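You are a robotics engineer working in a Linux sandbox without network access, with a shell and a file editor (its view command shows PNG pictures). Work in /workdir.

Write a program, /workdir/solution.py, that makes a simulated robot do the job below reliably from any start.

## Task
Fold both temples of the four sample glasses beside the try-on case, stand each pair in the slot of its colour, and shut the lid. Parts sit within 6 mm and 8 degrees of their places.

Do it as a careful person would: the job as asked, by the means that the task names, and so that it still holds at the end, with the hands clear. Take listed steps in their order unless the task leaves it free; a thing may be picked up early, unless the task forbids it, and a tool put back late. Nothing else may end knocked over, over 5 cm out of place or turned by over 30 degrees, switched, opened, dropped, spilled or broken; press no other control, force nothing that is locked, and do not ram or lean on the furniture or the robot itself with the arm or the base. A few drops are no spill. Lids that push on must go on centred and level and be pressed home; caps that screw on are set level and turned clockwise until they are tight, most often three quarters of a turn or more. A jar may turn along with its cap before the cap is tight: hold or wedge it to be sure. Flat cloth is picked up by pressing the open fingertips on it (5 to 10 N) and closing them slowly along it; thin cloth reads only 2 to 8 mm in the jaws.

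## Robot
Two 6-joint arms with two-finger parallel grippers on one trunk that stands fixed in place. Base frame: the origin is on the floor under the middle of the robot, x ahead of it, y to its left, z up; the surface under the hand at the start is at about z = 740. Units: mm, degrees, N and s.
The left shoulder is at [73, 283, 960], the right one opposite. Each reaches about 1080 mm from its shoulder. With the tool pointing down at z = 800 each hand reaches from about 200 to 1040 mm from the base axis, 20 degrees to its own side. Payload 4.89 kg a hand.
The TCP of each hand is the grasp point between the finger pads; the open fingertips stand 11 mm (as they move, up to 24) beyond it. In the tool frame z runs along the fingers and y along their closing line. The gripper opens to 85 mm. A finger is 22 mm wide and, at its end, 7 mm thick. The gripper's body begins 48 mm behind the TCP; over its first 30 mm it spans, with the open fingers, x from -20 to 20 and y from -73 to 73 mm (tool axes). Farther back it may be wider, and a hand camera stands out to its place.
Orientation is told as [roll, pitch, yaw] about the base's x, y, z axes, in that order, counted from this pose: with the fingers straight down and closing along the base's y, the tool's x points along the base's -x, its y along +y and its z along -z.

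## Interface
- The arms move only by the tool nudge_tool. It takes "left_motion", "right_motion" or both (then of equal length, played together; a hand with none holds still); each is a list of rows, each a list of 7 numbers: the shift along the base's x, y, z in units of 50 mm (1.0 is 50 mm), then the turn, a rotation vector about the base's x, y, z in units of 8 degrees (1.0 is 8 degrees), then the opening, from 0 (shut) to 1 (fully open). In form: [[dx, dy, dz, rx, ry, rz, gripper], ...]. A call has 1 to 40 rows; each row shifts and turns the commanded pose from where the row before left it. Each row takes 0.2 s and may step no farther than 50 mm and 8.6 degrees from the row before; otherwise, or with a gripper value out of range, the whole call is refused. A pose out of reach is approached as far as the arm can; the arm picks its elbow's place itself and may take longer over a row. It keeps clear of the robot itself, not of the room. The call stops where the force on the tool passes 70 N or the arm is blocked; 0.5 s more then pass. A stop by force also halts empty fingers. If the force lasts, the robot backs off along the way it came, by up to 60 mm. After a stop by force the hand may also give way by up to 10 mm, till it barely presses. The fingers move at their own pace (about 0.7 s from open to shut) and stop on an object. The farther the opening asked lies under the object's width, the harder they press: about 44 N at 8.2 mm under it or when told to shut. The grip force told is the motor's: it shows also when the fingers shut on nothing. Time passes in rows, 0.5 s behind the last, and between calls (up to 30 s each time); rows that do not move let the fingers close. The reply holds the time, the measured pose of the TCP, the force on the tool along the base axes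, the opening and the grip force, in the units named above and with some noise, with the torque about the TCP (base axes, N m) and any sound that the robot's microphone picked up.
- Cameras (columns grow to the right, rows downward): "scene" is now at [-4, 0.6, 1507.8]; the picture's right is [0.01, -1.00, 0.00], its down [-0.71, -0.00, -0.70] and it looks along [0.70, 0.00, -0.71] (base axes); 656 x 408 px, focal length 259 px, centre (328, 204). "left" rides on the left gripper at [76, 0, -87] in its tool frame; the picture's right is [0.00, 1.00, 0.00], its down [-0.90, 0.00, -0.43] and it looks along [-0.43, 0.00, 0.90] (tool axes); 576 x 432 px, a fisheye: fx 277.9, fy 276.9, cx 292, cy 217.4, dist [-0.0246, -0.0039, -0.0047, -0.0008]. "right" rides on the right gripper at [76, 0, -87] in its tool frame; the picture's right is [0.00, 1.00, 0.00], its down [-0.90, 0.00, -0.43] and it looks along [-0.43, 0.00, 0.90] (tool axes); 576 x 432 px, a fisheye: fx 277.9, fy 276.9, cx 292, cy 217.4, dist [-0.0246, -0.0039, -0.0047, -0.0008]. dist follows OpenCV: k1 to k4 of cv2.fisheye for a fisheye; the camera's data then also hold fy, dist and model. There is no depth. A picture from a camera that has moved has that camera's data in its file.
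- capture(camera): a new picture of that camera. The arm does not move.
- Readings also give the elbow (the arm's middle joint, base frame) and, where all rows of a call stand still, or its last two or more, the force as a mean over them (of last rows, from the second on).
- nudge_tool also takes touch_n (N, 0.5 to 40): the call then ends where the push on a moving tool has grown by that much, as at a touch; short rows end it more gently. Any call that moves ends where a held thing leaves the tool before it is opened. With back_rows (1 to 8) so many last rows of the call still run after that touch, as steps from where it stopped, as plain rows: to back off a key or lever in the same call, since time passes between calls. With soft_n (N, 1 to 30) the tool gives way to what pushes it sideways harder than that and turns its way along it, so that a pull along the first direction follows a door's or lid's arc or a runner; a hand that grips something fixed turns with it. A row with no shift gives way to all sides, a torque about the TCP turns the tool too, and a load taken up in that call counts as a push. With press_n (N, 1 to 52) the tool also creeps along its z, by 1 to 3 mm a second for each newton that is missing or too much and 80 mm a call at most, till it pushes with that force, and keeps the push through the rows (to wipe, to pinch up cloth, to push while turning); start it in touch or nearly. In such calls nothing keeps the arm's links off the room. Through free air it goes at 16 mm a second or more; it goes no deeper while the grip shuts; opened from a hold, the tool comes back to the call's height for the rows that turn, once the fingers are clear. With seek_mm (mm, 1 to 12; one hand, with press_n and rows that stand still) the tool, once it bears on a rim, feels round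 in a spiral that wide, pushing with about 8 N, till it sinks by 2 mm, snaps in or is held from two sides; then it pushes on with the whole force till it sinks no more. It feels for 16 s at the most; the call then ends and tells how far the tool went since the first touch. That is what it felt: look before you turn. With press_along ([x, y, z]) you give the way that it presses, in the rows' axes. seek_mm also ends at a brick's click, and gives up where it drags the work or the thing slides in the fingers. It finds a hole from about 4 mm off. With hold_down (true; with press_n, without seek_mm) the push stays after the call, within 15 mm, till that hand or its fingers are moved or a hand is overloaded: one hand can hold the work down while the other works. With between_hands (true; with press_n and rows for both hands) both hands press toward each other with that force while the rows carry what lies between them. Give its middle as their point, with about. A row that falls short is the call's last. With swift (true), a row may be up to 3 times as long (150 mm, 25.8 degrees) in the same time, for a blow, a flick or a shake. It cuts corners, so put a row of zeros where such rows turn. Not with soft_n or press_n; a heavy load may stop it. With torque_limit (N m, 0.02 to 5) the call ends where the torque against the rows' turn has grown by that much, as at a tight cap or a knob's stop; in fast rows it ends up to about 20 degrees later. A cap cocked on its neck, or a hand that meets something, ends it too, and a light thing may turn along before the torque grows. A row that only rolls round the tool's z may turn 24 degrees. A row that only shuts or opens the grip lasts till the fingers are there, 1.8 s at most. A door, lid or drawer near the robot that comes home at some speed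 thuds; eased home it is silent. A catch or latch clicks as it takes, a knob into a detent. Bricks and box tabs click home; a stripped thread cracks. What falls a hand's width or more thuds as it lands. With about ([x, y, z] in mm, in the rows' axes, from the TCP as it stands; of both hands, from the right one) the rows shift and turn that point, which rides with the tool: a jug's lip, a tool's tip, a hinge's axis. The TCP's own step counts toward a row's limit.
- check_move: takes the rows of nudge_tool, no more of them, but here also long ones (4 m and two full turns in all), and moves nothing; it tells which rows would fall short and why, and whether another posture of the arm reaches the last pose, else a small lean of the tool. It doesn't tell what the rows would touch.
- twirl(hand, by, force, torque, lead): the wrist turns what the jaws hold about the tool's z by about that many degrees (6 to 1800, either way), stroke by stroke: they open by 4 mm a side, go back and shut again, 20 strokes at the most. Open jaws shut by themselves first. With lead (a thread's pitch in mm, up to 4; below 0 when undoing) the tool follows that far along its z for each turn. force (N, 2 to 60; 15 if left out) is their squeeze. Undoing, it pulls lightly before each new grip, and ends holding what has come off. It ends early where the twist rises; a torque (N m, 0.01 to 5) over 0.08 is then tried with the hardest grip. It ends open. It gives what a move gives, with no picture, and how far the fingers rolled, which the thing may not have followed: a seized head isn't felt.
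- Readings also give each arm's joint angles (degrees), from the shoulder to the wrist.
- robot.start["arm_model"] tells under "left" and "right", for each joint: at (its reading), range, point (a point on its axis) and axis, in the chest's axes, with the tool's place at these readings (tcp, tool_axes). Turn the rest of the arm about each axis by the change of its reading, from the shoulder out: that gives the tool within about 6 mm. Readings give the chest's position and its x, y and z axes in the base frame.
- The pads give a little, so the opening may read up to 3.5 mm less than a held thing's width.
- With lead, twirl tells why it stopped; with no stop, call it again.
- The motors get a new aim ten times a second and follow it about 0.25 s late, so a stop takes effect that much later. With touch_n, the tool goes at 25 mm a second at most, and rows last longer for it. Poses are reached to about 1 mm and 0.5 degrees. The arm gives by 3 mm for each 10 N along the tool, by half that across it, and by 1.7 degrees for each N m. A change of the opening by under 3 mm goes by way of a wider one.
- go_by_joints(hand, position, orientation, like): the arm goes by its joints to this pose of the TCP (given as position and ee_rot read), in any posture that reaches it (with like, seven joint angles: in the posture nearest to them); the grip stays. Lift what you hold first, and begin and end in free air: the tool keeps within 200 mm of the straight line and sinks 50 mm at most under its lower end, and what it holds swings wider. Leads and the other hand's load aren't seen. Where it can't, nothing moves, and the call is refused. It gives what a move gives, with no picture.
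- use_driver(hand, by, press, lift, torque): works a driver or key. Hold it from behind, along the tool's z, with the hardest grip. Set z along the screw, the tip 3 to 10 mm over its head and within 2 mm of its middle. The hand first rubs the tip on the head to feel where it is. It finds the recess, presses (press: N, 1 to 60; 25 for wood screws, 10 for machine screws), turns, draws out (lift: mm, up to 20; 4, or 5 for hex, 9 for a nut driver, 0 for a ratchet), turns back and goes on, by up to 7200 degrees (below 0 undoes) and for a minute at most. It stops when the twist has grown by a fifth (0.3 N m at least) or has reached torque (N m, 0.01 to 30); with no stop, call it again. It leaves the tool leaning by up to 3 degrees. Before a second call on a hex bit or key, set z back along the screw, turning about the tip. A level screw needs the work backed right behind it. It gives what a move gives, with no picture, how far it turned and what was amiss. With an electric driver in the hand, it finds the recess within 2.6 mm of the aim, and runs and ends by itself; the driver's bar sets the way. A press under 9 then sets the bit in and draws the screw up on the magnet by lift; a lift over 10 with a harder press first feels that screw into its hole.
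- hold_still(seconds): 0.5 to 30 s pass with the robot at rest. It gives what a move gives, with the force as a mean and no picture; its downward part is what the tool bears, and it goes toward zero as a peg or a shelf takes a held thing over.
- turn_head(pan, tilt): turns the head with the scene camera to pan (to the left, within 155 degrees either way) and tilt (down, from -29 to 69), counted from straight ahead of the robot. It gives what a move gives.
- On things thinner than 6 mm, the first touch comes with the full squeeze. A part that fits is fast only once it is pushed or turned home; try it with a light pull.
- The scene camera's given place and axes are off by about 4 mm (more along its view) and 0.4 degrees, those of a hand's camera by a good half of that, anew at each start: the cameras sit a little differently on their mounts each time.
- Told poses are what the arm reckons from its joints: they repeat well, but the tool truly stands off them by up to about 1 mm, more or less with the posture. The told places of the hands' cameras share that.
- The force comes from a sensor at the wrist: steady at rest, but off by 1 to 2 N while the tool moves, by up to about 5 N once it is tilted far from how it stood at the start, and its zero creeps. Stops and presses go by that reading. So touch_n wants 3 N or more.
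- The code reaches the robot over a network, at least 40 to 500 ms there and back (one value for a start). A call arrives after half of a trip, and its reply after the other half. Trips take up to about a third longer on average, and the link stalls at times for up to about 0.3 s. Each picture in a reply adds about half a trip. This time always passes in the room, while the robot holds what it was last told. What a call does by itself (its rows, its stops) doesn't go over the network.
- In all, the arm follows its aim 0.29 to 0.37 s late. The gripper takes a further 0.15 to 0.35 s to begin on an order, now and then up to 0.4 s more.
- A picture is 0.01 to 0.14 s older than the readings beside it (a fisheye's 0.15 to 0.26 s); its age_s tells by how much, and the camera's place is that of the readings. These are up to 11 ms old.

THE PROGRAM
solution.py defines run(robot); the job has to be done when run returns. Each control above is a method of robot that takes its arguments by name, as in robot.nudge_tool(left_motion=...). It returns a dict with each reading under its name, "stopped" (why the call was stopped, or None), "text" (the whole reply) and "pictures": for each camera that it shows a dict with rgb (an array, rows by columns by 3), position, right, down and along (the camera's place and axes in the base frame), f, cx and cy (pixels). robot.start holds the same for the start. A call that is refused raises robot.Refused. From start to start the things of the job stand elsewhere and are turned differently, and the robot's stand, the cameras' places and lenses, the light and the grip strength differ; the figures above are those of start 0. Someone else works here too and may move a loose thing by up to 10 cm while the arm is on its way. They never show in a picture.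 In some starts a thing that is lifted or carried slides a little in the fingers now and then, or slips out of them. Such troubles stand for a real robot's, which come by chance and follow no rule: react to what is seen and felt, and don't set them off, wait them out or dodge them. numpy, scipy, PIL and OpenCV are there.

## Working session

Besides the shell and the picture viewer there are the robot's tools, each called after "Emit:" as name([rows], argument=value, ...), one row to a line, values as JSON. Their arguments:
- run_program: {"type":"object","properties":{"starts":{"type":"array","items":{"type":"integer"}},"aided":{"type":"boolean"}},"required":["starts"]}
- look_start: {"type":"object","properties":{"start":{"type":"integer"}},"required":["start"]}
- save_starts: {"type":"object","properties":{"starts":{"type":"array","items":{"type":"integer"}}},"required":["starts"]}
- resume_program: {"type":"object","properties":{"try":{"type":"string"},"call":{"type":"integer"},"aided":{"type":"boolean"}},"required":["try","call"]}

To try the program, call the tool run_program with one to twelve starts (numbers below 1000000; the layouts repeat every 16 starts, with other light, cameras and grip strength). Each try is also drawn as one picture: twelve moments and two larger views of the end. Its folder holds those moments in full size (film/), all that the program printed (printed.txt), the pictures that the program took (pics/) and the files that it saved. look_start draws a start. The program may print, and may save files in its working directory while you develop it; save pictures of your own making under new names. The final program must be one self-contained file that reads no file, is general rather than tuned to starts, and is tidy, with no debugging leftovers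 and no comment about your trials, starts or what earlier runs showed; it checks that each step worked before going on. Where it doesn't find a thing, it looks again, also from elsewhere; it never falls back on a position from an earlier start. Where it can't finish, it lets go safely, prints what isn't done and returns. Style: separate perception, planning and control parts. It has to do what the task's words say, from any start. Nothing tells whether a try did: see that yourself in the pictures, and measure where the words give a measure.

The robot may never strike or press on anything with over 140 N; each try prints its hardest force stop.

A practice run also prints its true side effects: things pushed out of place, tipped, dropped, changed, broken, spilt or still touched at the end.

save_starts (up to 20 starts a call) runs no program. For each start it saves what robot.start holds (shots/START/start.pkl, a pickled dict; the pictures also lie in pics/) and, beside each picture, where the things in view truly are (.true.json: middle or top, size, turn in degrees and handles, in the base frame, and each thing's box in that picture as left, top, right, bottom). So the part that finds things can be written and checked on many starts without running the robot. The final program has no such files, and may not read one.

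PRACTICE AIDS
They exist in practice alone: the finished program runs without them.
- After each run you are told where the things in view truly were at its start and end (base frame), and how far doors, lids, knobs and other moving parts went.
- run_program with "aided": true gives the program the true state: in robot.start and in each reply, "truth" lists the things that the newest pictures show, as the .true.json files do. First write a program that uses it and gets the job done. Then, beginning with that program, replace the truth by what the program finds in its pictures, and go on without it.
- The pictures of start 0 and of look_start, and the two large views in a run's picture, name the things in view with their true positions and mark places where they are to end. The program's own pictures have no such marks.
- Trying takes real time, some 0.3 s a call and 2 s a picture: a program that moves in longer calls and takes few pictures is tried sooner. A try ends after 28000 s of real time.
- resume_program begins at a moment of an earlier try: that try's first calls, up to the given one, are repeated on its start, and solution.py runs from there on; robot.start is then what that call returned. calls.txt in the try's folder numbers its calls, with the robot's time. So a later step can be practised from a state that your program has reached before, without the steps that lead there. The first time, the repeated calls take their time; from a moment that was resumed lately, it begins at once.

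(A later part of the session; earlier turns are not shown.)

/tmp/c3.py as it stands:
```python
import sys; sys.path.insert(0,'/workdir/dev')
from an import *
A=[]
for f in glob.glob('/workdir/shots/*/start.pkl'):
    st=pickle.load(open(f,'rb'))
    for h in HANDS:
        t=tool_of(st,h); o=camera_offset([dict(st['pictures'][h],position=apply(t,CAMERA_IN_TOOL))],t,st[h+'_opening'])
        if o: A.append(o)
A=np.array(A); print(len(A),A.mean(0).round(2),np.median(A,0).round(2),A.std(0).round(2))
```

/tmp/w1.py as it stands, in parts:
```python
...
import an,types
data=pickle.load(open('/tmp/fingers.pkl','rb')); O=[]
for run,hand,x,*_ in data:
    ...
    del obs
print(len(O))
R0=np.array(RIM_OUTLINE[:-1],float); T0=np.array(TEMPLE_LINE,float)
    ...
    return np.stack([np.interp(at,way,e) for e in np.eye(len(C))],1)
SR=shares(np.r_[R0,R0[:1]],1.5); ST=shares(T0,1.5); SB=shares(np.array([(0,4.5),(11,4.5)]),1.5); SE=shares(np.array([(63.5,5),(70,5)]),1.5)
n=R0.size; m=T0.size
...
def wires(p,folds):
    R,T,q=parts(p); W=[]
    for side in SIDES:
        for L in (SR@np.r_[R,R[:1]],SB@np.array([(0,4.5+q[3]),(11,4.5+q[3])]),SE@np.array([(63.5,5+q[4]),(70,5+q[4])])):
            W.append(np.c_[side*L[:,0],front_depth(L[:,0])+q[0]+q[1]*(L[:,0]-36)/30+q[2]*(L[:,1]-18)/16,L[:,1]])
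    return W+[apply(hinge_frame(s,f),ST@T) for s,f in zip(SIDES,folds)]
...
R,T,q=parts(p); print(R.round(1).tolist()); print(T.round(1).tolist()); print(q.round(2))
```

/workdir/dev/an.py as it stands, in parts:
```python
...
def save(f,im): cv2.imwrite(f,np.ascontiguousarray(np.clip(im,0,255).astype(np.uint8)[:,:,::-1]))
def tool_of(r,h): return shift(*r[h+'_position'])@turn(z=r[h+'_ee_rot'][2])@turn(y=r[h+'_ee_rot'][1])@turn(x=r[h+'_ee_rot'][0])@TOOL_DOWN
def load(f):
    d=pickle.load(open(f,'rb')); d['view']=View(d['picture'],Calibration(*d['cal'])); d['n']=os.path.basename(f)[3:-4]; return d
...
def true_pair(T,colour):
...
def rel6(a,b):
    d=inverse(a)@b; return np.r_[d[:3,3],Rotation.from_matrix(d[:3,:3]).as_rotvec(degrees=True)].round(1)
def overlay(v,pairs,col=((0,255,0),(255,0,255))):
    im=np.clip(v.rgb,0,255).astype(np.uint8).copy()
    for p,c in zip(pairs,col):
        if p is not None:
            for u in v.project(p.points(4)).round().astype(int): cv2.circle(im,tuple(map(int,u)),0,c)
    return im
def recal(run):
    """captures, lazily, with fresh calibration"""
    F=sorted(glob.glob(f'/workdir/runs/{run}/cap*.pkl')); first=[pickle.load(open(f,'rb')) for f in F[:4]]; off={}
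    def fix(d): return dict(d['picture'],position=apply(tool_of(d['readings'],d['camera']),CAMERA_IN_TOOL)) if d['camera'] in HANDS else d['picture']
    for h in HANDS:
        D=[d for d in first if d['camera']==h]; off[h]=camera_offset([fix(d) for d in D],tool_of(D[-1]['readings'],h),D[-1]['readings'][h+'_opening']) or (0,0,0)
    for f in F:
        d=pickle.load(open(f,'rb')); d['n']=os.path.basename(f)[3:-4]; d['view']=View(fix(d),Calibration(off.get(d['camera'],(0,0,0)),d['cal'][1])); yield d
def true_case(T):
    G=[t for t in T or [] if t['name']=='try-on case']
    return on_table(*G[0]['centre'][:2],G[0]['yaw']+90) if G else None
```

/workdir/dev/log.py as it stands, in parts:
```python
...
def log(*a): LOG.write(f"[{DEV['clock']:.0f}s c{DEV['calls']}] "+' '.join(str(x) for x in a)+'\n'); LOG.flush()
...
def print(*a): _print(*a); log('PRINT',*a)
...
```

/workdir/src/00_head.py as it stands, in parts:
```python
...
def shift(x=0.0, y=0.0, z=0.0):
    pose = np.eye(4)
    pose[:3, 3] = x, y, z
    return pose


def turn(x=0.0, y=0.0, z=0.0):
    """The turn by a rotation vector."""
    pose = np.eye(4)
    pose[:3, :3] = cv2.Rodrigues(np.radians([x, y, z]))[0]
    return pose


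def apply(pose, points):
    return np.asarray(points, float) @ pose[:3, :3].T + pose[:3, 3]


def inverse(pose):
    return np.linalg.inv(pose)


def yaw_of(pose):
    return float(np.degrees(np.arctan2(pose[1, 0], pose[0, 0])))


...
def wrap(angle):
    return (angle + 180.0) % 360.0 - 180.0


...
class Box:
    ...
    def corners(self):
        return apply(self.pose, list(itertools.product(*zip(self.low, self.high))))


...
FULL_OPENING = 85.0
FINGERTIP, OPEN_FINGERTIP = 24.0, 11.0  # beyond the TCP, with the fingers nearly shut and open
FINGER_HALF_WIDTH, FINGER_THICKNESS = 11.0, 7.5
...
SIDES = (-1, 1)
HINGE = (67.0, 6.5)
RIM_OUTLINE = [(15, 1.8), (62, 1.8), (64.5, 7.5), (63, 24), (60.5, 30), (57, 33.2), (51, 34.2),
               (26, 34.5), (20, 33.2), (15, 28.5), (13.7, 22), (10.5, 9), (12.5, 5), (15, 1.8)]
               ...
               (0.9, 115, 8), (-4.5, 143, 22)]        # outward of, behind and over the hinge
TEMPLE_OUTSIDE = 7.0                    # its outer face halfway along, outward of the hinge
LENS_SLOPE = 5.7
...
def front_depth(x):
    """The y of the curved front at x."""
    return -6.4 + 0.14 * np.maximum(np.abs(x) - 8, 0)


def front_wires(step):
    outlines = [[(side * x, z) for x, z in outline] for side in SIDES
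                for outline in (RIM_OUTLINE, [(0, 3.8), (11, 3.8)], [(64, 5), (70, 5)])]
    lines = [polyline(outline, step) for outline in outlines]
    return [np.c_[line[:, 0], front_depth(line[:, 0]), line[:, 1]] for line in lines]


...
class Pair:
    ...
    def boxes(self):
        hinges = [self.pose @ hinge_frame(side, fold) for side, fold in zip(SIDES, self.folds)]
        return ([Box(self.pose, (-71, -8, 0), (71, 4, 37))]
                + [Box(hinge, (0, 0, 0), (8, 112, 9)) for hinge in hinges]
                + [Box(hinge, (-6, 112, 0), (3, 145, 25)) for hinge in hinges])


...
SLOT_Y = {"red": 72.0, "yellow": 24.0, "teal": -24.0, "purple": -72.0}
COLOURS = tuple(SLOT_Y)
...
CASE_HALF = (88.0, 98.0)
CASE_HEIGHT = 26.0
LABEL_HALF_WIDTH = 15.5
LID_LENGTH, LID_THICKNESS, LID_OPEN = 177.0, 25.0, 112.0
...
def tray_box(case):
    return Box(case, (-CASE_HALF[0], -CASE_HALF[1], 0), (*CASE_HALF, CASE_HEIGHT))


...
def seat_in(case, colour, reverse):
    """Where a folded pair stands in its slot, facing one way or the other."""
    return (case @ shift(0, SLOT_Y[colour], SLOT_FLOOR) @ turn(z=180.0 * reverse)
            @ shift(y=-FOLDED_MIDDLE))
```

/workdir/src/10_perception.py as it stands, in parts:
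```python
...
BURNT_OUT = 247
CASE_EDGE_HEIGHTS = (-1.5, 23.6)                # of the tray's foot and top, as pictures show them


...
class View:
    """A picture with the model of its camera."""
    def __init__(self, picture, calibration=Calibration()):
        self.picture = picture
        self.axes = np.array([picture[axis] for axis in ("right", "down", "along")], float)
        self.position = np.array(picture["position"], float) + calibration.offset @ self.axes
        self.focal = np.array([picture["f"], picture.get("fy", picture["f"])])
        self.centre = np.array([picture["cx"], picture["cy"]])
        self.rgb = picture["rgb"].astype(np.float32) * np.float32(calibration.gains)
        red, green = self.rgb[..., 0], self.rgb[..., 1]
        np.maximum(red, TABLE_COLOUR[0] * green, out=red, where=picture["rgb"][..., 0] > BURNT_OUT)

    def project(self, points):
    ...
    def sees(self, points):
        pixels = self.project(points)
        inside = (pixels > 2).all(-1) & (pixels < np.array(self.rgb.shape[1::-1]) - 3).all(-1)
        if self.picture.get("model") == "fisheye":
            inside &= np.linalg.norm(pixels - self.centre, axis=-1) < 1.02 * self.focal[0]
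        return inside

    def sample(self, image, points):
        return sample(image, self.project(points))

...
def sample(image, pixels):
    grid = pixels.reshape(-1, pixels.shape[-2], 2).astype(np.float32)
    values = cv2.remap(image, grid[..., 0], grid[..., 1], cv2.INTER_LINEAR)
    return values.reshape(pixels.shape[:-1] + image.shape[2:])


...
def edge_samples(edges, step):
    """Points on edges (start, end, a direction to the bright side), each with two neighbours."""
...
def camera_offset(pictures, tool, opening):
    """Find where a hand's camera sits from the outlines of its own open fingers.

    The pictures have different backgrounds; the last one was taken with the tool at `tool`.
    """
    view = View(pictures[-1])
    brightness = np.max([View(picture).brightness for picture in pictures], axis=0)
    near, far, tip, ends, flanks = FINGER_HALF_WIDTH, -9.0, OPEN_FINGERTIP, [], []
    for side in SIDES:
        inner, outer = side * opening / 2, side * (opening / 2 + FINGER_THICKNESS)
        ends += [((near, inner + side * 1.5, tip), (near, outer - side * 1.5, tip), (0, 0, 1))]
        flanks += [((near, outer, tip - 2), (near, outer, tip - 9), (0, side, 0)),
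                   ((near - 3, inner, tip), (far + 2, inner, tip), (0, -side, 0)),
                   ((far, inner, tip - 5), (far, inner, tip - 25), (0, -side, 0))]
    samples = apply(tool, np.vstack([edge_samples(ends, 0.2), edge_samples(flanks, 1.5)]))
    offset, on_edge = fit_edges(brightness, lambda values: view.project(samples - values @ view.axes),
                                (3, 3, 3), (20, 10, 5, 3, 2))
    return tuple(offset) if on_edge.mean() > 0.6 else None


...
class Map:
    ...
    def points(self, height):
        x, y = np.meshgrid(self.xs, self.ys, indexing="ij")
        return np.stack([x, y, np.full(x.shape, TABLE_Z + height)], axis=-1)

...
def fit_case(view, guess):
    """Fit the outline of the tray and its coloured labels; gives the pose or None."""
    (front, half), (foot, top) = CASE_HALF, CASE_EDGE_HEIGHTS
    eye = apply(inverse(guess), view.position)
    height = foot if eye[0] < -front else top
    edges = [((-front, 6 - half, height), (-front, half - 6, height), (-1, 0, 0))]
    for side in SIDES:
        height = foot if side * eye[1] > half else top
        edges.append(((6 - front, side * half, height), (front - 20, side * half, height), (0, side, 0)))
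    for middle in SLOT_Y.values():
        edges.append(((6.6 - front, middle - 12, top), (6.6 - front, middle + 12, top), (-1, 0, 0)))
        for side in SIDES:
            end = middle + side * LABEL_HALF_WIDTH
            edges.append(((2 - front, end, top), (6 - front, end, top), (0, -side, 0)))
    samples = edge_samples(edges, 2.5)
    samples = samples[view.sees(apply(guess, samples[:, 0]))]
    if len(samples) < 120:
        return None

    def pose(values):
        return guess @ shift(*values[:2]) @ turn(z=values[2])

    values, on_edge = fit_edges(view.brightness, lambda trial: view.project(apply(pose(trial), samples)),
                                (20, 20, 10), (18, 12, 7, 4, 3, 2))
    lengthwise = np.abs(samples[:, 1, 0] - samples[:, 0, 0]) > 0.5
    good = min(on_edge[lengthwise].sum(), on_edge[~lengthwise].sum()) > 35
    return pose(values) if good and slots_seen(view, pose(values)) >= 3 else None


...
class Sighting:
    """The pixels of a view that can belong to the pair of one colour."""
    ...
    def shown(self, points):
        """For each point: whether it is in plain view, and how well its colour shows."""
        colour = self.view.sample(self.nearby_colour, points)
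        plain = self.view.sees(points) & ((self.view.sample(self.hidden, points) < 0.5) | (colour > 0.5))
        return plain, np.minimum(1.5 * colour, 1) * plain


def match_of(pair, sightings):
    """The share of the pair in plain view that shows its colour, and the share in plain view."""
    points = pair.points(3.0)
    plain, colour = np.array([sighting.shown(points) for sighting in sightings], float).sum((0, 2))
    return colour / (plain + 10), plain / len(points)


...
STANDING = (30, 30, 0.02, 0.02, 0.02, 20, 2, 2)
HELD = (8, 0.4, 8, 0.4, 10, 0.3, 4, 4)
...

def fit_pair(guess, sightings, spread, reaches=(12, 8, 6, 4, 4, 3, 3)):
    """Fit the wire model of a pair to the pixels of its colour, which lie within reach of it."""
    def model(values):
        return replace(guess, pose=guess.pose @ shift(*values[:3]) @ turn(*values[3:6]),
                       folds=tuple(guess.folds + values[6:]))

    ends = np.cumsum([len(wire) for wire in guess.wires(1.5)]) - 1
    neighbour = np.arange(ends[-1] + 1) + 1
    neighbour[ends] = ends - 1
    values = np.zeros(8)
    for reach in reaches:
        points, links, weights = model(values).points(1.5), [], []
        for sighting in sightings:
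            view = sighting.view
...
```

```bash
cd /workdir && python3 - <<'E'
p='src/10_perception.py'; s=open(p).read()
s=s.replace('''def fit_pair(guess, sightings, spread, reaches=(12, 8, 6, 4, 4, 3, 3)):
    """Fit the wire model of a pair to the pixels of its colour, which lie within reach of it."""
    def model(values):
        return replace(guess, pose=guess.pose @ shift(*values[:3]) @ turn(*values[3:6]),
                       folds=tuple(guess.folds + values[6:]))
''','''def fit_pair(guess, sightings, spread, reaches=(12, 8, 6, 4, 4, 3, 3), pivot=np.zeros(3)):
    """Fit the wire model of a pair to the pixels of its colour, which lie within reach of it."""
    def model(values):
        pose = guess.pose @ shift(*pivot + values[:3]) @ turn(*values[3:6]) @ shift(*-pivot)
        return replace(guess, pose=pose, folds=tuple(guess.folds + values[6:]))
''')
open(p,'w').write(s)
E
cat > /tmp/e2.py <<'E'
import sys; sys.path.insert(0,'/workdir/dev')
from an import *
R={}
def add(k,e): R.setdefault(k,[]).append(e)
for run in sys.argv[1:]:
    prev=None
    for d in recal(run):
        if d['held'] and prev and prev['held'] and int(d['n'])==int(prev['n'])+1:
            c=d['held'][0]; t=true_pair(d['truth'],c) or true_pair(prev['truth'],c)
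            if t and min(t.folds)>80:
                g=Pair(c,d['held'][1],t.folds); S=[Sighting(e['view'],c,d['case']) for e in (prev,d)]
                stage='slot' if np.abs(apply(inverse(d['case']),g.pose[:3,3])[:2]).max()<90 else 'fold'
                pv=apply(inverse(g.pose)@tool_of(d['readings'],d['holder']),(0,0,18)); f=-np.sign(pv[0])
                add(stage+' guess',rel6(g.pose,t.pose)*[f,1,1,1,f,f])
                for k,sp in (('old',HELD),('a',(8,0.4,8,3,10,1,4,4)),('b',(8,0.15,8,3,10,1,0.3,0.3)),('c',(8,1,8,3,10,2,0.3,0.3))):
                    p=fit_pair(fit_pair(g,S,sp,pivot=pv),S,sp,(6,4,3,3),pivot=pv)
                    add(stage+' '+k,rel6(p.pose,t.pose)*[f,1,1,1,f,f])
        prev=d
for k in sorted(R): print(k.ljust(12),len(R[k]),np.mean(R[k],0).round(1),np.std(R[k],0).round(1))
E
python3 /tmp/e2.py 013_start2 013_start3 013_start5 013_start6 013_start9 013_start10 013_start11 013_start12 > /tmp/r2.txt &
cat > /tmp/e3.py <<'E'
import sys,re; sys.path.insert(0,'/workdir/dev')
from an import *
ims=[]
for run in sys.argv[1:]:
    ns=[int(m) for m in re.findall(r'c(\d+)\] STORED',open(f'/workdir/runs/{run}/log.txt').read())]
    d=load(f'/workdir/runs/{run}/cap{ns[-1]:03d}.pkl'); v=d['view']
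    P=v.project(tray_box(d['case']).corners()); m=P.mean(0).astype(int); lo=np.clip(m-[120,100],0,[336,232])
    ims.append(cv2.resize(np.clip(v.rgb,0,255).astype(np.uint8)[lo[1]:lo[1]+200,lo[0]:lo[0]+240],None,fx=2,fy=2,interpolation=cv2.INTER_CUBIC))
save('/tmp/a.png',np.vstack([np.hstack(ims[:3]),np.hstack(ims[3:6])]))
E
python3 /tmp/e3.py 013_start2 013_start5 013_start6 013_start9 013_start10 013_start11; wait; cat /tmp/r2.txt
```

```text
fold a       31 [0.4 0.5 1.9 0.1 0.3 0.4] [0.8 0.6 1.3 0.8 0.5 0.3]
fold b       31 [0.4 0.5 1.9 0.2 0.3 0.4] [0.8 0.6 1.2 0.8 0.5 0.4]
fold c       31 [0.3 0.5 1.9 0.1 0.3 0.4] [0.8 0.6 1.3 0.8 0.5 0.3]
fold guess   31 [ 0.4 -0.5  0.5 -1.3  0.2  0. ] [1.  0.6 1.3 0.7 0.3 0.4]
fold old     31 [ 0.3  0.3  1.8 -0.5  0.4  0.2] [0.8 0.6 1.3 0.6 0.5 0.3]
slot a       31 [-0.4  0.8  2.1  0.3  1.   0.6] [0.6 1.1 1.1 1.6 0.6 0.7]
slot b       31 [-0.4  0.6  2.   0.1  1.   0.6] [0.6 1.  1.1 1.3 0.6 0.7]
slot c       31 [-0.3  0.6  1.9  0.   0.7  0.7] [0.6 1.1 1.1 1.3 1.  1.2]
slot guess   31 [ 0.3 -0.6  0.4 -1.4  0.4 -0.1] [1.  0.8 1.5 0.7 0.6 0.4]
slot old     31 [-0.4  0.4  2.  -0.7  1.   0.2] [0.6 0.9 1.1 0.9 0.5 0.4]
```

View /tmp/a.png

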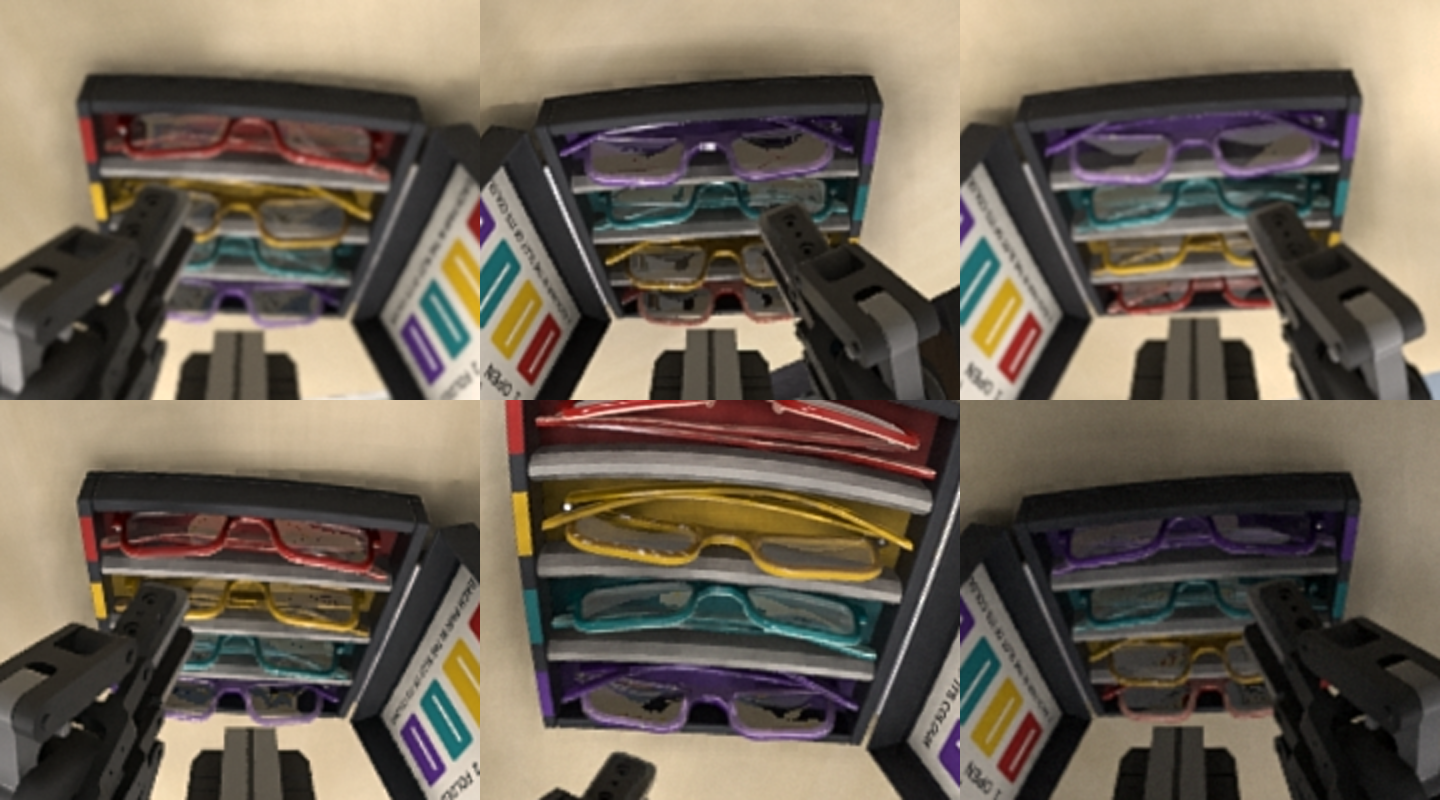

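```bash
cd /workdir && cat > /tmp/c4.py <<'E'
import sys; sys.path.insert(0,'/workdir/dev')
from an import *
rows=[]
for run in sys.argv[2:]:
    for d in recal(run):
        if int(d['n'])>230: break
        v=d['view']; c=true_case(d['truth'])
        if c is None or np.linalg.norm(c[:3,3]-v.position)>480: continue
        (front,half),top=CASE_HALF,CASE_HEIGHT; eye=apply(inverse(c),v.position)
        E=[]; h=0.0 if eye[0]<-front else top
        E.append((f'front{h}',((-front,6-half,h),(-front,half-6,h),(-1,0,0))))
        for side in SIDES:
            h=0.0 if side*eye[1]>half else top
            E.append((f'side{h}',((6-front,side*half,h),(front-20,side*half,h),(0,side,0))))
        for m in SLOT_Y.values():
            E.append(('labelback',((7-front,m-12,top),(7-front,m+12,top),(-1,0,0))))
            for side in SIDES: E.append(('labelend',((2-front,m+side*LABEL_HALF_WIDTH,top),(6-front,m+side*LABEL_HALF_WIDTH,top),(0,-side,0))))
        for k,e in E:
            S=edge_samples([e],2.5); S=S[v.sees(apply(c,S[:,0]))]
            if len(S)<2: continue
            W=apply(c,S); at,al,br=np.moveaxis(v.project(W),1,0)
            n=(al-at)[:,::-1]*[1,-1]; n*=(np.sign(((br-at)*n).sum(1))/np.linalg.norm(n,axis=1))[:,None]
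            o=np.arange(-5,5.01,0.25); pr=sample(v.brightness,at[:,None]+o[:,None]*n[:,None]); rise=pr[:,8:]-pr[:,:-8]
            ok=rise.max(1)>15
            if ok.mean()<0.6: continue
            sens=lambda Q:((v.project(Q)-at)*n).sum(1)[ok].mean()
            P=W[:,0]; rel=P-v.position
            rows.append((k,np.median(o[4:-4][rise.argmax(1)][ok]),((br-at)*n).sum(1).mean(),[sens(P-a) for a in v.axes]+[sens(P+[0,0,1])]+[sens(P-np.radians(1)*np.cross(a,rel)) for a in v.axes]+[(((at-v.centre)*0.01)*n).sum(1).mean()],min(len(S),12)))
pickle.dump(rows,open(sys.argv[1],'wb'))
E
python3 /tmp/c4.py /tmp/ra.pkl 008_start0 011_start1 011_start4 011_start7 011_start8 013_start2 & python3 /tmp/c4.py /tmp/rb.pkl 013_start3 013_start5 013_start6 013_start9 013_start10 013_start11 013_start12; wait
cat > /tmp/c5.py <<'E'
import pickle,numpy as np
rows=pickle.load(open('/tmp/ra.pkl','rb'))+pickle.load(open('/tmp/rb.pkl','rb')); K=sorted({r[0] for r in rows}); names='right down along up rx ry rz focal%'.split()
y=np.array([r[1] for r in rows]); G=np.array([[r[2]*(r[0]==k) for k in K] for r in rows]); C=np.array([r[3] for r in rows]); w0=np.sqrt([r[4] for r in rows])
for use in ([3],[0,1,2],[0,1,2,3],[0,1,2,4,5,6],[0,1,2,7],[0,1,2,3,4,5,6,7]):
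    A=np.c_[C[:,use],G]; w=w0.copy()
    for _ in range(6):
        x=np.linalg.lstsq(A*w[:,None],y*w,rcond=None)[0]; r=y-A@x; w=w0/np.sqrt(1+r**2)
    print({names[u]:round(float(a),2) for u,a in zip(use,x)},x[len(use):].round(1),round(np.abs(r).mean(),3))
print(K)
E
python3 /tmp/c5.py
```

```text
{'up': -2.01} [ 0.2 -1.1  0.5  0.2 -0.5 -1.1] 1.057
{'right': 0.51, 'down': 1.92, 'along': -0.07} [-0.6 -0.8 -0.3  0.2 -0.6 -1.3] 0.867
{'right': 0.51, 'down': 2.33, 'along': -0.44, 'up': 0.56} [-0.7 -0.8 -0.3  0.2 -0.6 -1.3] 0.867
{'right': 0.06, 'down': 1.43, 'along': -0.14, 'rx': -0.14, 'ry': 0.1, 'rz': -0.01} [-0.6 -0.8 -0.3  0.2 -0.7 -1.2] 0.852
{'right': 0.51, 'down': 1.91, 'along': 0.12, 'focal%': -0.06} [-0.7 -0.8 -0.3  0.2 -0.6 -1.3] 0.867
{'right': 0.06, 'down': 1.54, 'along': 0.37, 'up': 0.28, 'rx': -0.15, 'ry': 0.1, 'rz': -0.01, 'focal%': -0.22} [-0.7 -0.9 -0.3  0.3 -0.7 -1.2] 0.849
['front0.0', 'front26.0', 'labelback', 'labelend', 'side0.0', 'side26.0']
```

```bash
cd /workdir && python3 - <<'E'
p='src/10_perception.py'; s=open(p).read()
s=s.replace('np.array([picture["cx"], picture["cy"]])','np.array([picture["cx"], picture["cy"]]) - 0.5')
s=s.replace("near, far, tip, ends, flanks = FINGER_HALF_WIDTH, -9.0, OPEN_FINGERTIP, [], []","(near, tip), ends, flanks = OPEN_FINGER_CORNER, [], []")
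s=s.replace("(far + 2, inner, tip)","(2 - near, inner, tip)").replace("((far, inner, tip - 5), (far, inner, tip - 25)","((-near, inner, tip - 5), (-near, inner, tip - 25)")
s=s.replace("CASE_EDGE_HEIGHTS = (-1.5, 23.6)                # of the tray's foot and top, as pictures show them\n","OPEN_FINGER_CORNER = (10.0, 10.0)               # the x and z of a pad's end, in the tool's frame\nCASE_EDGE_INSET = 0.9                           # of the tray's rounded edges\n")
s=s.replace("(front, half), (foot, top) = CASE_HALF, CASE_EDGE_HEIGHTS\n","(front, half), top = np.subtract(CASE_HALF, CASE_EDGE_INSET), CASE_HEIGHT\n").replace("= foot if","= 0.0 if")
s=s.replace("(6.6 - front, middle - 12, top), (6.6 - front, middle + 12, top)","(6.4 - front, middle - 12, top), (6.4 - front, middle + 12, top)").replace("((2 - front, end, top), (6 - front, end, top)","((1 - front, end, top), (5 - front, end, top)")
open(p,'w').write(s)
p='src/00_head.py'; s=open(p).read()
s=s.replace("FINGERTIP, OPEN_FINGERTIP = 24.0, 11.0  # beyond the TCP, with the fingers nearly shut and open","FINGERTIP = 24.0                        # beyond the TCP, with the fingers nearly shut").replace("LABEL_HALF_WIDTH = 15.5","LABEL_HALF_WIDTH = 15.3")
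open(p,'w').write(s)
s=open('/tmp/w1.py').read()
a=s.index("data=pickle.load"); b=s.index("print(len(O))")
s=s[:a]+'''O=[]
for run in '008_start0 011_start1 011_start8 013_start2 013_start3 013_start5 013_start6 013_start9 013_start10 013_start11 013_start12'.split():
    for j,d in enumerate(recal(run)):
        if d['case'] is None or (j%2 and d['held']): continue
        v=d['view']
        for c in COLOURS:
            t=true_pair(d['truth'],c)
            if t is None or np.abs(apply(inverse(d['case']),t.pose[:3,3])[:2]).max()<100: continue
            if len([x for x in d['truth'] if x['name'].startswith(c) and 'temple' in x['name']])<2: continue
            P=t.points(3)
            if np.linalg.norm(P.mean(0)-v.position)>280 or v.sees(P).mean()<0.9: continue
            S=Sighting(v,c,d['case'])
            if len(S.pixels)<100: continue
            w=View.__new__(View); w.__dict__={k:v.__dict__[k] for k in('axes','position','focal','centre')}; w.picture={k:v.picture[k] for k in('model','dist')}
            O.append((w,replace(t,pose=shift(z=0.3)@t.pose),types.SimpleNamespace(pixels=S.pixels,weights=S.weights)))
'''+s[b:]
s=s.replace("(0,4.5),(11,4.5)","(0,3.8),(11,3.8)").replace("4.5+q[3]","3.8+q[3]")
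open('/tmp/w1.py','w').write(s)
E
python3 /tmp/c3.py & python3 /tmp/w1.py; wait
```

```text
70 [ 0.36 -0.54 -0.13] [-0.03 -0.56  0.16] [1.7  1.4  2.97]
199
1.6471397665473442 1.5715003242230283
1.5657143854193936 1.5599184531470827
1.5572220516764212 1.5553369431088617
[[14.2, 1.5], [63.3, 1.7], [65.5, 7.5], [63.2, 24.4], [61.2, 30.6], [56.8, 33.7], [51.3, 35.6], [25.8, 35.8], [19.2, 33.8], [14.3, 28.0], [14.2, 21.3], [8.5, 7.0], [14.3, 5.9]]
[[2.9, 0.0, 4.3], [4.7, 30.1, 4.5], [5.9, 60.0, 3.9], [5.2, 83.8, 3.1], [2.4, 103.3, 3.9], [0.9, 114.3, 9.4], [-4.7, 141.7, 24.3]]
[-0.1   0.43  0.37 -0.84  0.73]
```

```bash
cd /workdir && python3 - <<'E'
p='src/00_head.py'; s=open(p).read()
a=s.index('RIM_OUTLINE = '); b=s.index('TEMPLE_OUTSIDE')
s=s[:a]+'''RIM_OUTLINE = [(15, 2), (62.5, 2), (65, 7.5), (63.2, 24), (61, 30.5), (57, 33.7), (51, 35.5),
               (26, 35.5), (19.5, 33.7), (14.7, 28), (13.8, 21.5), (11, 9), (12.5, 5), (15, 2)]
TEMPLE_LINE = [(3, 0, 4.4), (4.8, 30, 4.4), (5.9, 60, 3.9), (5.2, 84, 3.1), (2.4, 103, 3.9),
               (0.8, 114, 9.2), (-4.8, 143, 24.5)]    # outward of, behind and over the hinge
'''+s[b:]
s=s.replace("return -6.4 + 0.14 * np.maximum(np.abs(x) - 8, 0)","return -6.7 + 0.148 * np.maximum(np.abs(x) - 8, 0)").replace("[(0, 3.8), (11, 3.8)]","[(0, 3.5), (11, 3.5)]").replace("(3, 145, 25)","(3, 145, 27)")
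open(p,'w').write(s)
E
sed -i 's/OPEN_FINGER_CORNER = (10.0, 10.0) /OPEN_FINGER_CORNER = (9.6, 10.0)  /' src/10_perception.py; python3 /tmp/c3.py; python3 /tmp/e2.py 013_start2 013_start3 013_start5 013_start6 013_start9 013_start10 013_start11 013_start12 > /tmp/r2.txt & python3 /tmp/e1.py 013_start2 013_start3 013_start5 013_start6 013_start9 013_start10 013_start11 013_start12 | tail -12; wait; cat /tmp/r2.txt; python3 -c "
exec(open('src/00_head.py').read()); print(front_depth(36))"
```

```text
71 [ 0.37 -0.37 -0.69] [ 0.01 -0.39 -0.47] [1.65 1.4  2.87]
case survey 013_start6 142 [ 2.9  0.8  0.   0.   0.  -0.1]
case survey 013_start6 189 [ 2.7  1.1  0.   0.   0.  -0.2]
pregrasp 013_start6 194 [ 1.1  7.5  4.7 -0.  -0.   0.6]
case survey 013_start6 208 [ 2.9  0.4  0.   0.   0.  -0.1]
pregrasp 013_start9 013 [ 2.7  0.2 -0.3  0.   0.   0.1]
pregrasp 013_start10 154 [ 2.3 -6.4  4.7 -0.  -0.   1.7]
pregrasp 013_start11 013 [ 0.4  4.3 -0.3  0.  -0.  -4.5]
pregrasp 013_start12 155 [  6.9 -11.3   4.7  -0.   -0.   -5.4]
case other   157 [-0.   0.5  0.   0.   0.  -0.1] [1.1 1.3 0.  0.  0.  0.2]
case slot    42 [ 0.7  0.6  0.   0.   0.  -0.1] [0.7 1.2 0.  0.  0.  0.2]
case survey  54 [ 1.1  0.4  0.   0.   0.  -0.1] [1.2 1.  0.  0.  0.  0.2]
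pregrasp     30 [ 0.3  0.9 -0.3  0.   0.  -0.3] [0.8 1.2 0.  0.  0.  1. ]
fold a       31 [0.4 0.5 0.3 0.6 0.2 0.3] [0.8 0.5 1.2 0.7 0.5 0.3]
fold b       31 [0.4 0.5 0.4 0.4 0.2 0.3] [0.8 0.5 1.2 0.7 0.5 0.3]
fold c       31 [0.3 0.5 0.3 0.6 0.2 0.3] [0.8 0.5 1.2 0.7 0.5 0.3]
fold guess   31 [ 0.4 -0.5  0.5 -1.3  0.2  0. ] [1.  0.6 1.3 0.7 0.3 0.4]
fold old     31 [ 0.4  0.3  0.3 -0.2  0.3  0.2] [0.9 0.6 1.2 0.6 0.5 0.3]
slot a       31 [-0.3  0.8  0.6  0.9  1.   0.3] [0.5 0.9 1.1 1.1 0.6 0.7]
slot b       31 [-0.3  0.8  0.7  0.7  1.1  0.2] [0.5 0.8 1.1 1.1 0.6 0.7]
slot c       31 [-0.2  0.7  0.5  0.8  0.5  0.6] [0.5 0.9 1.1 1.  1.  1.2]
slot guess   31 [ 0.3 -0.6  0.4 -1.4  0.4 -0.1] [1.  0.8 1.5 0.7 0.6 0.4]
slot old     31 [-0.3  0.3  0.5 -0.6  0.9  0.2] [0.5 0.8 1.1 0.7 0.5 0.4]
-2.556
```

```bash
cd /workdir && grep -h "c13\]" runs/013_start11/log.txt | cut -c1-200; cat > /tmp/e4.py <<'E'
import sys,re; sys.path.insert(0,'/workdir/dev')
from an import *
SEATED=(10,4,0.02,0.02,0.02,3,0.02,0.02)
E=[]
def top_match(p,S):
    P=p.points(2.0); P=P[apply(inverse(p.pose),P)[:,2]>24]
    plain,col=np.array([s.shown(P) for s in S],float).sum((0,2)); return col/(plain+5),plain/len(P)
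for run in sys.argv[1:]:
    ns=[int(m) for m in re.findall(r'c(\d+)\] STORED',open(f'/workdir/runs/{run}/log.txt').read())]
    for d in recal(run):
        if int(d['n']) not in ns: continue
        v=d['view']; case=fit_case(v,d['case']); ok=case is not None; case=case if ok else d['case']; tc=true_case(d['truth']); out=[]
        for c in COLOURS:
            t=true_pair(d['truth'],c); S=[Sighting(v,c,case)]
            if t is None or np.abs(apply(inverse(tc),t.pose[:3,3])[:2]).max()>90:
                p=fit_pair(Pair(c,seat_in(case,c,0),(89,85)),S,SEATED,(6,4,3,3)); out.append(f"{c[0]} none {top_match(p,S)[0]:.2f}"); continue
            rev=abs(wrap(yaw_of(t.pose)-yaw_of(tc)))>90
            p=fit_pair(Pair(c,seat_in(case,c,rev)@shift(y=3),t.folds),S,SEATED,(6,4,3,3))
            q=fit_pair(Pair(c,seat_in(case,c,not rev)@shift(y=3),t.folds),S,SEATED,(6,4,3,3))
            e=rel6(inverse(case)@p.pose,inverse(tc)@t.pose); dist=np.linalg.norm(p.pose[:3,3]-v.position)
            out.append(f"{c[0]} {e[0]:.1f} {e[1]:.1f} {e[5]:.1f} m{top_match(p,S)[0]:.2f}/{top_match(q,S)[0]:.2f} v{top_match(p,S)[1]:.1f}"); E.append(e)
        print(run[4:],ok,' | '.join(out))
print(np.mean(E,0).round(1),np.std(E,0).round(1))
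E
python3 /tmp/e4.py 013_start2 013_start5 013_start6 013_start9 013_start10 013_start11
```

```text
[47s c13] locate yellow [661.3, 243.4, 740.0] yaw 24.2 lean 0.0 folds [-0.8, -0.2] [91.0, 98.6] | true [-0.9, 1.1, -0.3, 0.0, 0.0, 0.1] (0.0, 0.0) 0.1s
start2 True r none 0.00 | y none 0.00 | t 0.4 1.3 0.2 m0.93/0.71 v1.0 | p none 0.00
start2 True r none 0.00 | y -1.2 -2.8 -0.5 m0.90/0.87 v0.7 | t 0.7 2.1 0.3 m0.92/0.60 v1.0 | p none 0.00
start2 True r none 0.00 | y 0.1 1.3 -0.5 m0.92/0.63 v0.9 | t 2.9 -3.8 -1.1 m0.77/0.56 v0.3 | p 0.1 0.1 -0.2 m0.93/0.91 v1.0
start2 True r 0.1 -2.3 0.1 m0.92/0.90 v0.8 | y 0.6 2.2 -0.7 m0.76/0.64 v0.7 | t -0.9 0.1 -0.4 m0.87/0.86 v0.7 | p 1.0 -0.8 1.0 m0.90/0.90 v0.8
start5 True r none 0.00 | y none 0.00 | t -0.3 1.1 0.0 m0.92/0.81 v1.0 | p none 0.01
start5 True r none 0.00 | y 0.3 1.7 0.4 m0.91/0.64 v1.0 | t -0.2 -3.7 -0.2 m0.71/0.09 v0.2 | p none 0.00
start5 False r 0.8 -3.7 -0.2 m0.91/0.90 v0.8 | y 0.1 -2.0 0.5 m0.85/0.86 v0.7 | t -0.3 5.8 -1.0 m0.85/0.77 v0.8 | p none 0.00
start5 False r -0.2 1.0 -0.3 m0.90/0.87 v0.8 | y 0.3 3.8 0.7 m0.77/0.67 v0.7 | t -0.3 -1.9 -0.3 m0.90/0.89 v0.7 | p 0.5 1.4 -0.1 m0.93/0.91 v1.0
start6 True r none 0.33 | y -0.5 1.5 -0.4 m0.92/0.70 v1.0 | t none 0.00 | p none 0.00
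start6 True r none 0.08 | y -0.4 1.6 -0.1 m0.92/0.57 v1.0 | t -0.5 1.4 -0.2 m0.93/0.80 v1.0 | p none 0.00
start6 False r -0.2 -0.5 0.6 m0.93/0.88 v1.0 | y 0.4 0.7 -1.2 m0.79/0.77 v0.7 | t 0.6 0.6 0.1 m0.86/0.81 v0.7 | p none 0.00
start6 False r -1.1 -0.5 -0.8 m0.90/0.91 v0.8 | y -1.2 0.2 -1.3 m0.85/0.88 v0.7 | t -1.3 -0.7 0.0 m0.89/0.89 v0.7 | p 1.6 0.7 0.2 m0.93/0.91 v1.0
start9 True r none 0.00 | y 0.9 1.5 0.7 m0.91/0.66 v1.0 | t none 0.00 | p none 0.00
start9 True r none 0.00 | y 0.5 1.7 1.4 m0.83/0.70 v0.8 | t 1.2 1.7 0.6 m0.93/0.75 v1.0 | p none 0.00
start9 True r none 0.00 | y 0.1 2.8 1.6 m0.83/0.76 v0.8 | t 0.7 2.6 1.5 m0.85/0.78 v0.7 | p -1.6 -2.1 0.4 m0.91/0.90 v0.8
start9 False r 2.1 -1.3 0.3 m0.91/0.91 v0.8 | y 1.0 -0.3 0.7 m0.86/0.87 v0.6 | t 1.4 1.1 0.4 m0.87/0.86 v0.7 | p -1.0 -0.7 1.0 m0.91/0.91 v0.8
start10 True r none 0.00 | y none 0.00 | t 0.1 1.5 0.4 m0.93/0.81 v1.0 | p none 0.00
start10 True r none 0.00 | y -0.8 -3.4 -0.3 m0.91/0.88 v0.8 | t 0.0 2.2 0.1 m0.93/0.62 v1.0 | p none 0.00
start10 True r 0.2 2.3 0.8 m0.93/0.91 v1.0 | y -0.7 -3.8 0.2 m0.44/0.03 v0.1 | t 0.2 3.2 0.8 m0.91/0.78 v0.8 | p none 0.00
start10 True r -0.2 1.4 0.5 m0.17/0.17 v0.0 | y -0.2 1.7 -0.7 m0.91/0.59 v0.8 | t 0.5 -2.3 0.0 m0.44/0.05 v0.1 | p 0.4 0.5 -0.0 m0.93/0.91 v1.0
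start11 True r none 0.00 | y -0.5 1.4 0.2 m0.90/0.63 v1.0 | t none 0.00 | p none 0.00
start11 True r none 0.00 | y 3.4 -3.8 -0.2 m0.81/0.48 v0.3 | t -0.7 1.7 0.1 m0.93/0.72 v1.0 | p none 0.00
start11 False r 1.8 0.3 0.5 m0.91/0.91 v0.8 | y -0.3 0.9 -0.5 m0.84/0.87 v0.7 | t -0.6 1.2 0.0 m0.87/0.83 v0.8 | p none 0.00
start11 False r 1.2 -2.2 0.6 m0.91/0.91 v0.8 | y -0.9 0.5 1.8 m0.76/0.68 v0.7 | t -0.0 0.7 0.4 m0.82/0.85 v0.6 | p -1.1 -1.4 0.1 m0.90/0.86 v0.7
[0.2 0.3 0.2 0.  0.  0.1] [1.  2.1 0.  0.  0.  0.6]
```

```bash
cd /workdir && cat > /tmp/e5.py <<'E'
import sys,re; sys.path.insert(0,'/workdir/dev')
from an import *
for d in recal('013_start11'):
    if d['n']=='013': break
v=d['view']; t=true_pair(d['truth'],'yellow'); g=Pair('yellow',*d['pairs']['yellow']); S=[Sighting(v,'yellow',d['case'])]
print(rel6(g.pose,t.pose)); p=fit_pair(g,S,STANDING); print(rel6(p.pose,t.pose),p.folds,match_of(p,S))
im=overlay(v,[t,p]); m=im.copy(); m[S[0].colour>0.1]=(0,0,255); save('/tmp/a.png',np.hstack([im,m]))
A=[]
for f in glob.glob('/workdir/shots/*/start.pkl'):
    st=pickle.load(open(f,'rb')); A.append(np.r_[st['left_position'],st['right_position'],st['left_ee_rot'],st['right_ee_rot']])
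print(np.min(A,0),np.max(A,0))
E
python3 /tmp/e5.py
```

```text
[ 2.   1.4 -0.3 -0.   0.  -0.1]
[ 0.   1.2 -0.3  0.  -0.   0.2] (np.float64(-1.0015883566308774), np.float64(-0.5043240574135736)) (np.float64(0.9171639057730353), np.float64(0.9776785714285714))
[ 5.044e+02  1.223e+02  9.807e+02  4.794e+02 -4.721e+02  9.823e+02
 -1.000e-01 -2.000e-01 -1.000e-01  0.000e+00 -1.000e-01 -2.000e-01] [ 7.2810e+02  4.1990e+02  1.0883e+03  7.0710e+02 -1.2950e+02  1.0831e+03
  1.0000e-01  1.0000e-01  1.0000e-01  2.0000e-01  1.0000e-01  1.0000e-01]
```

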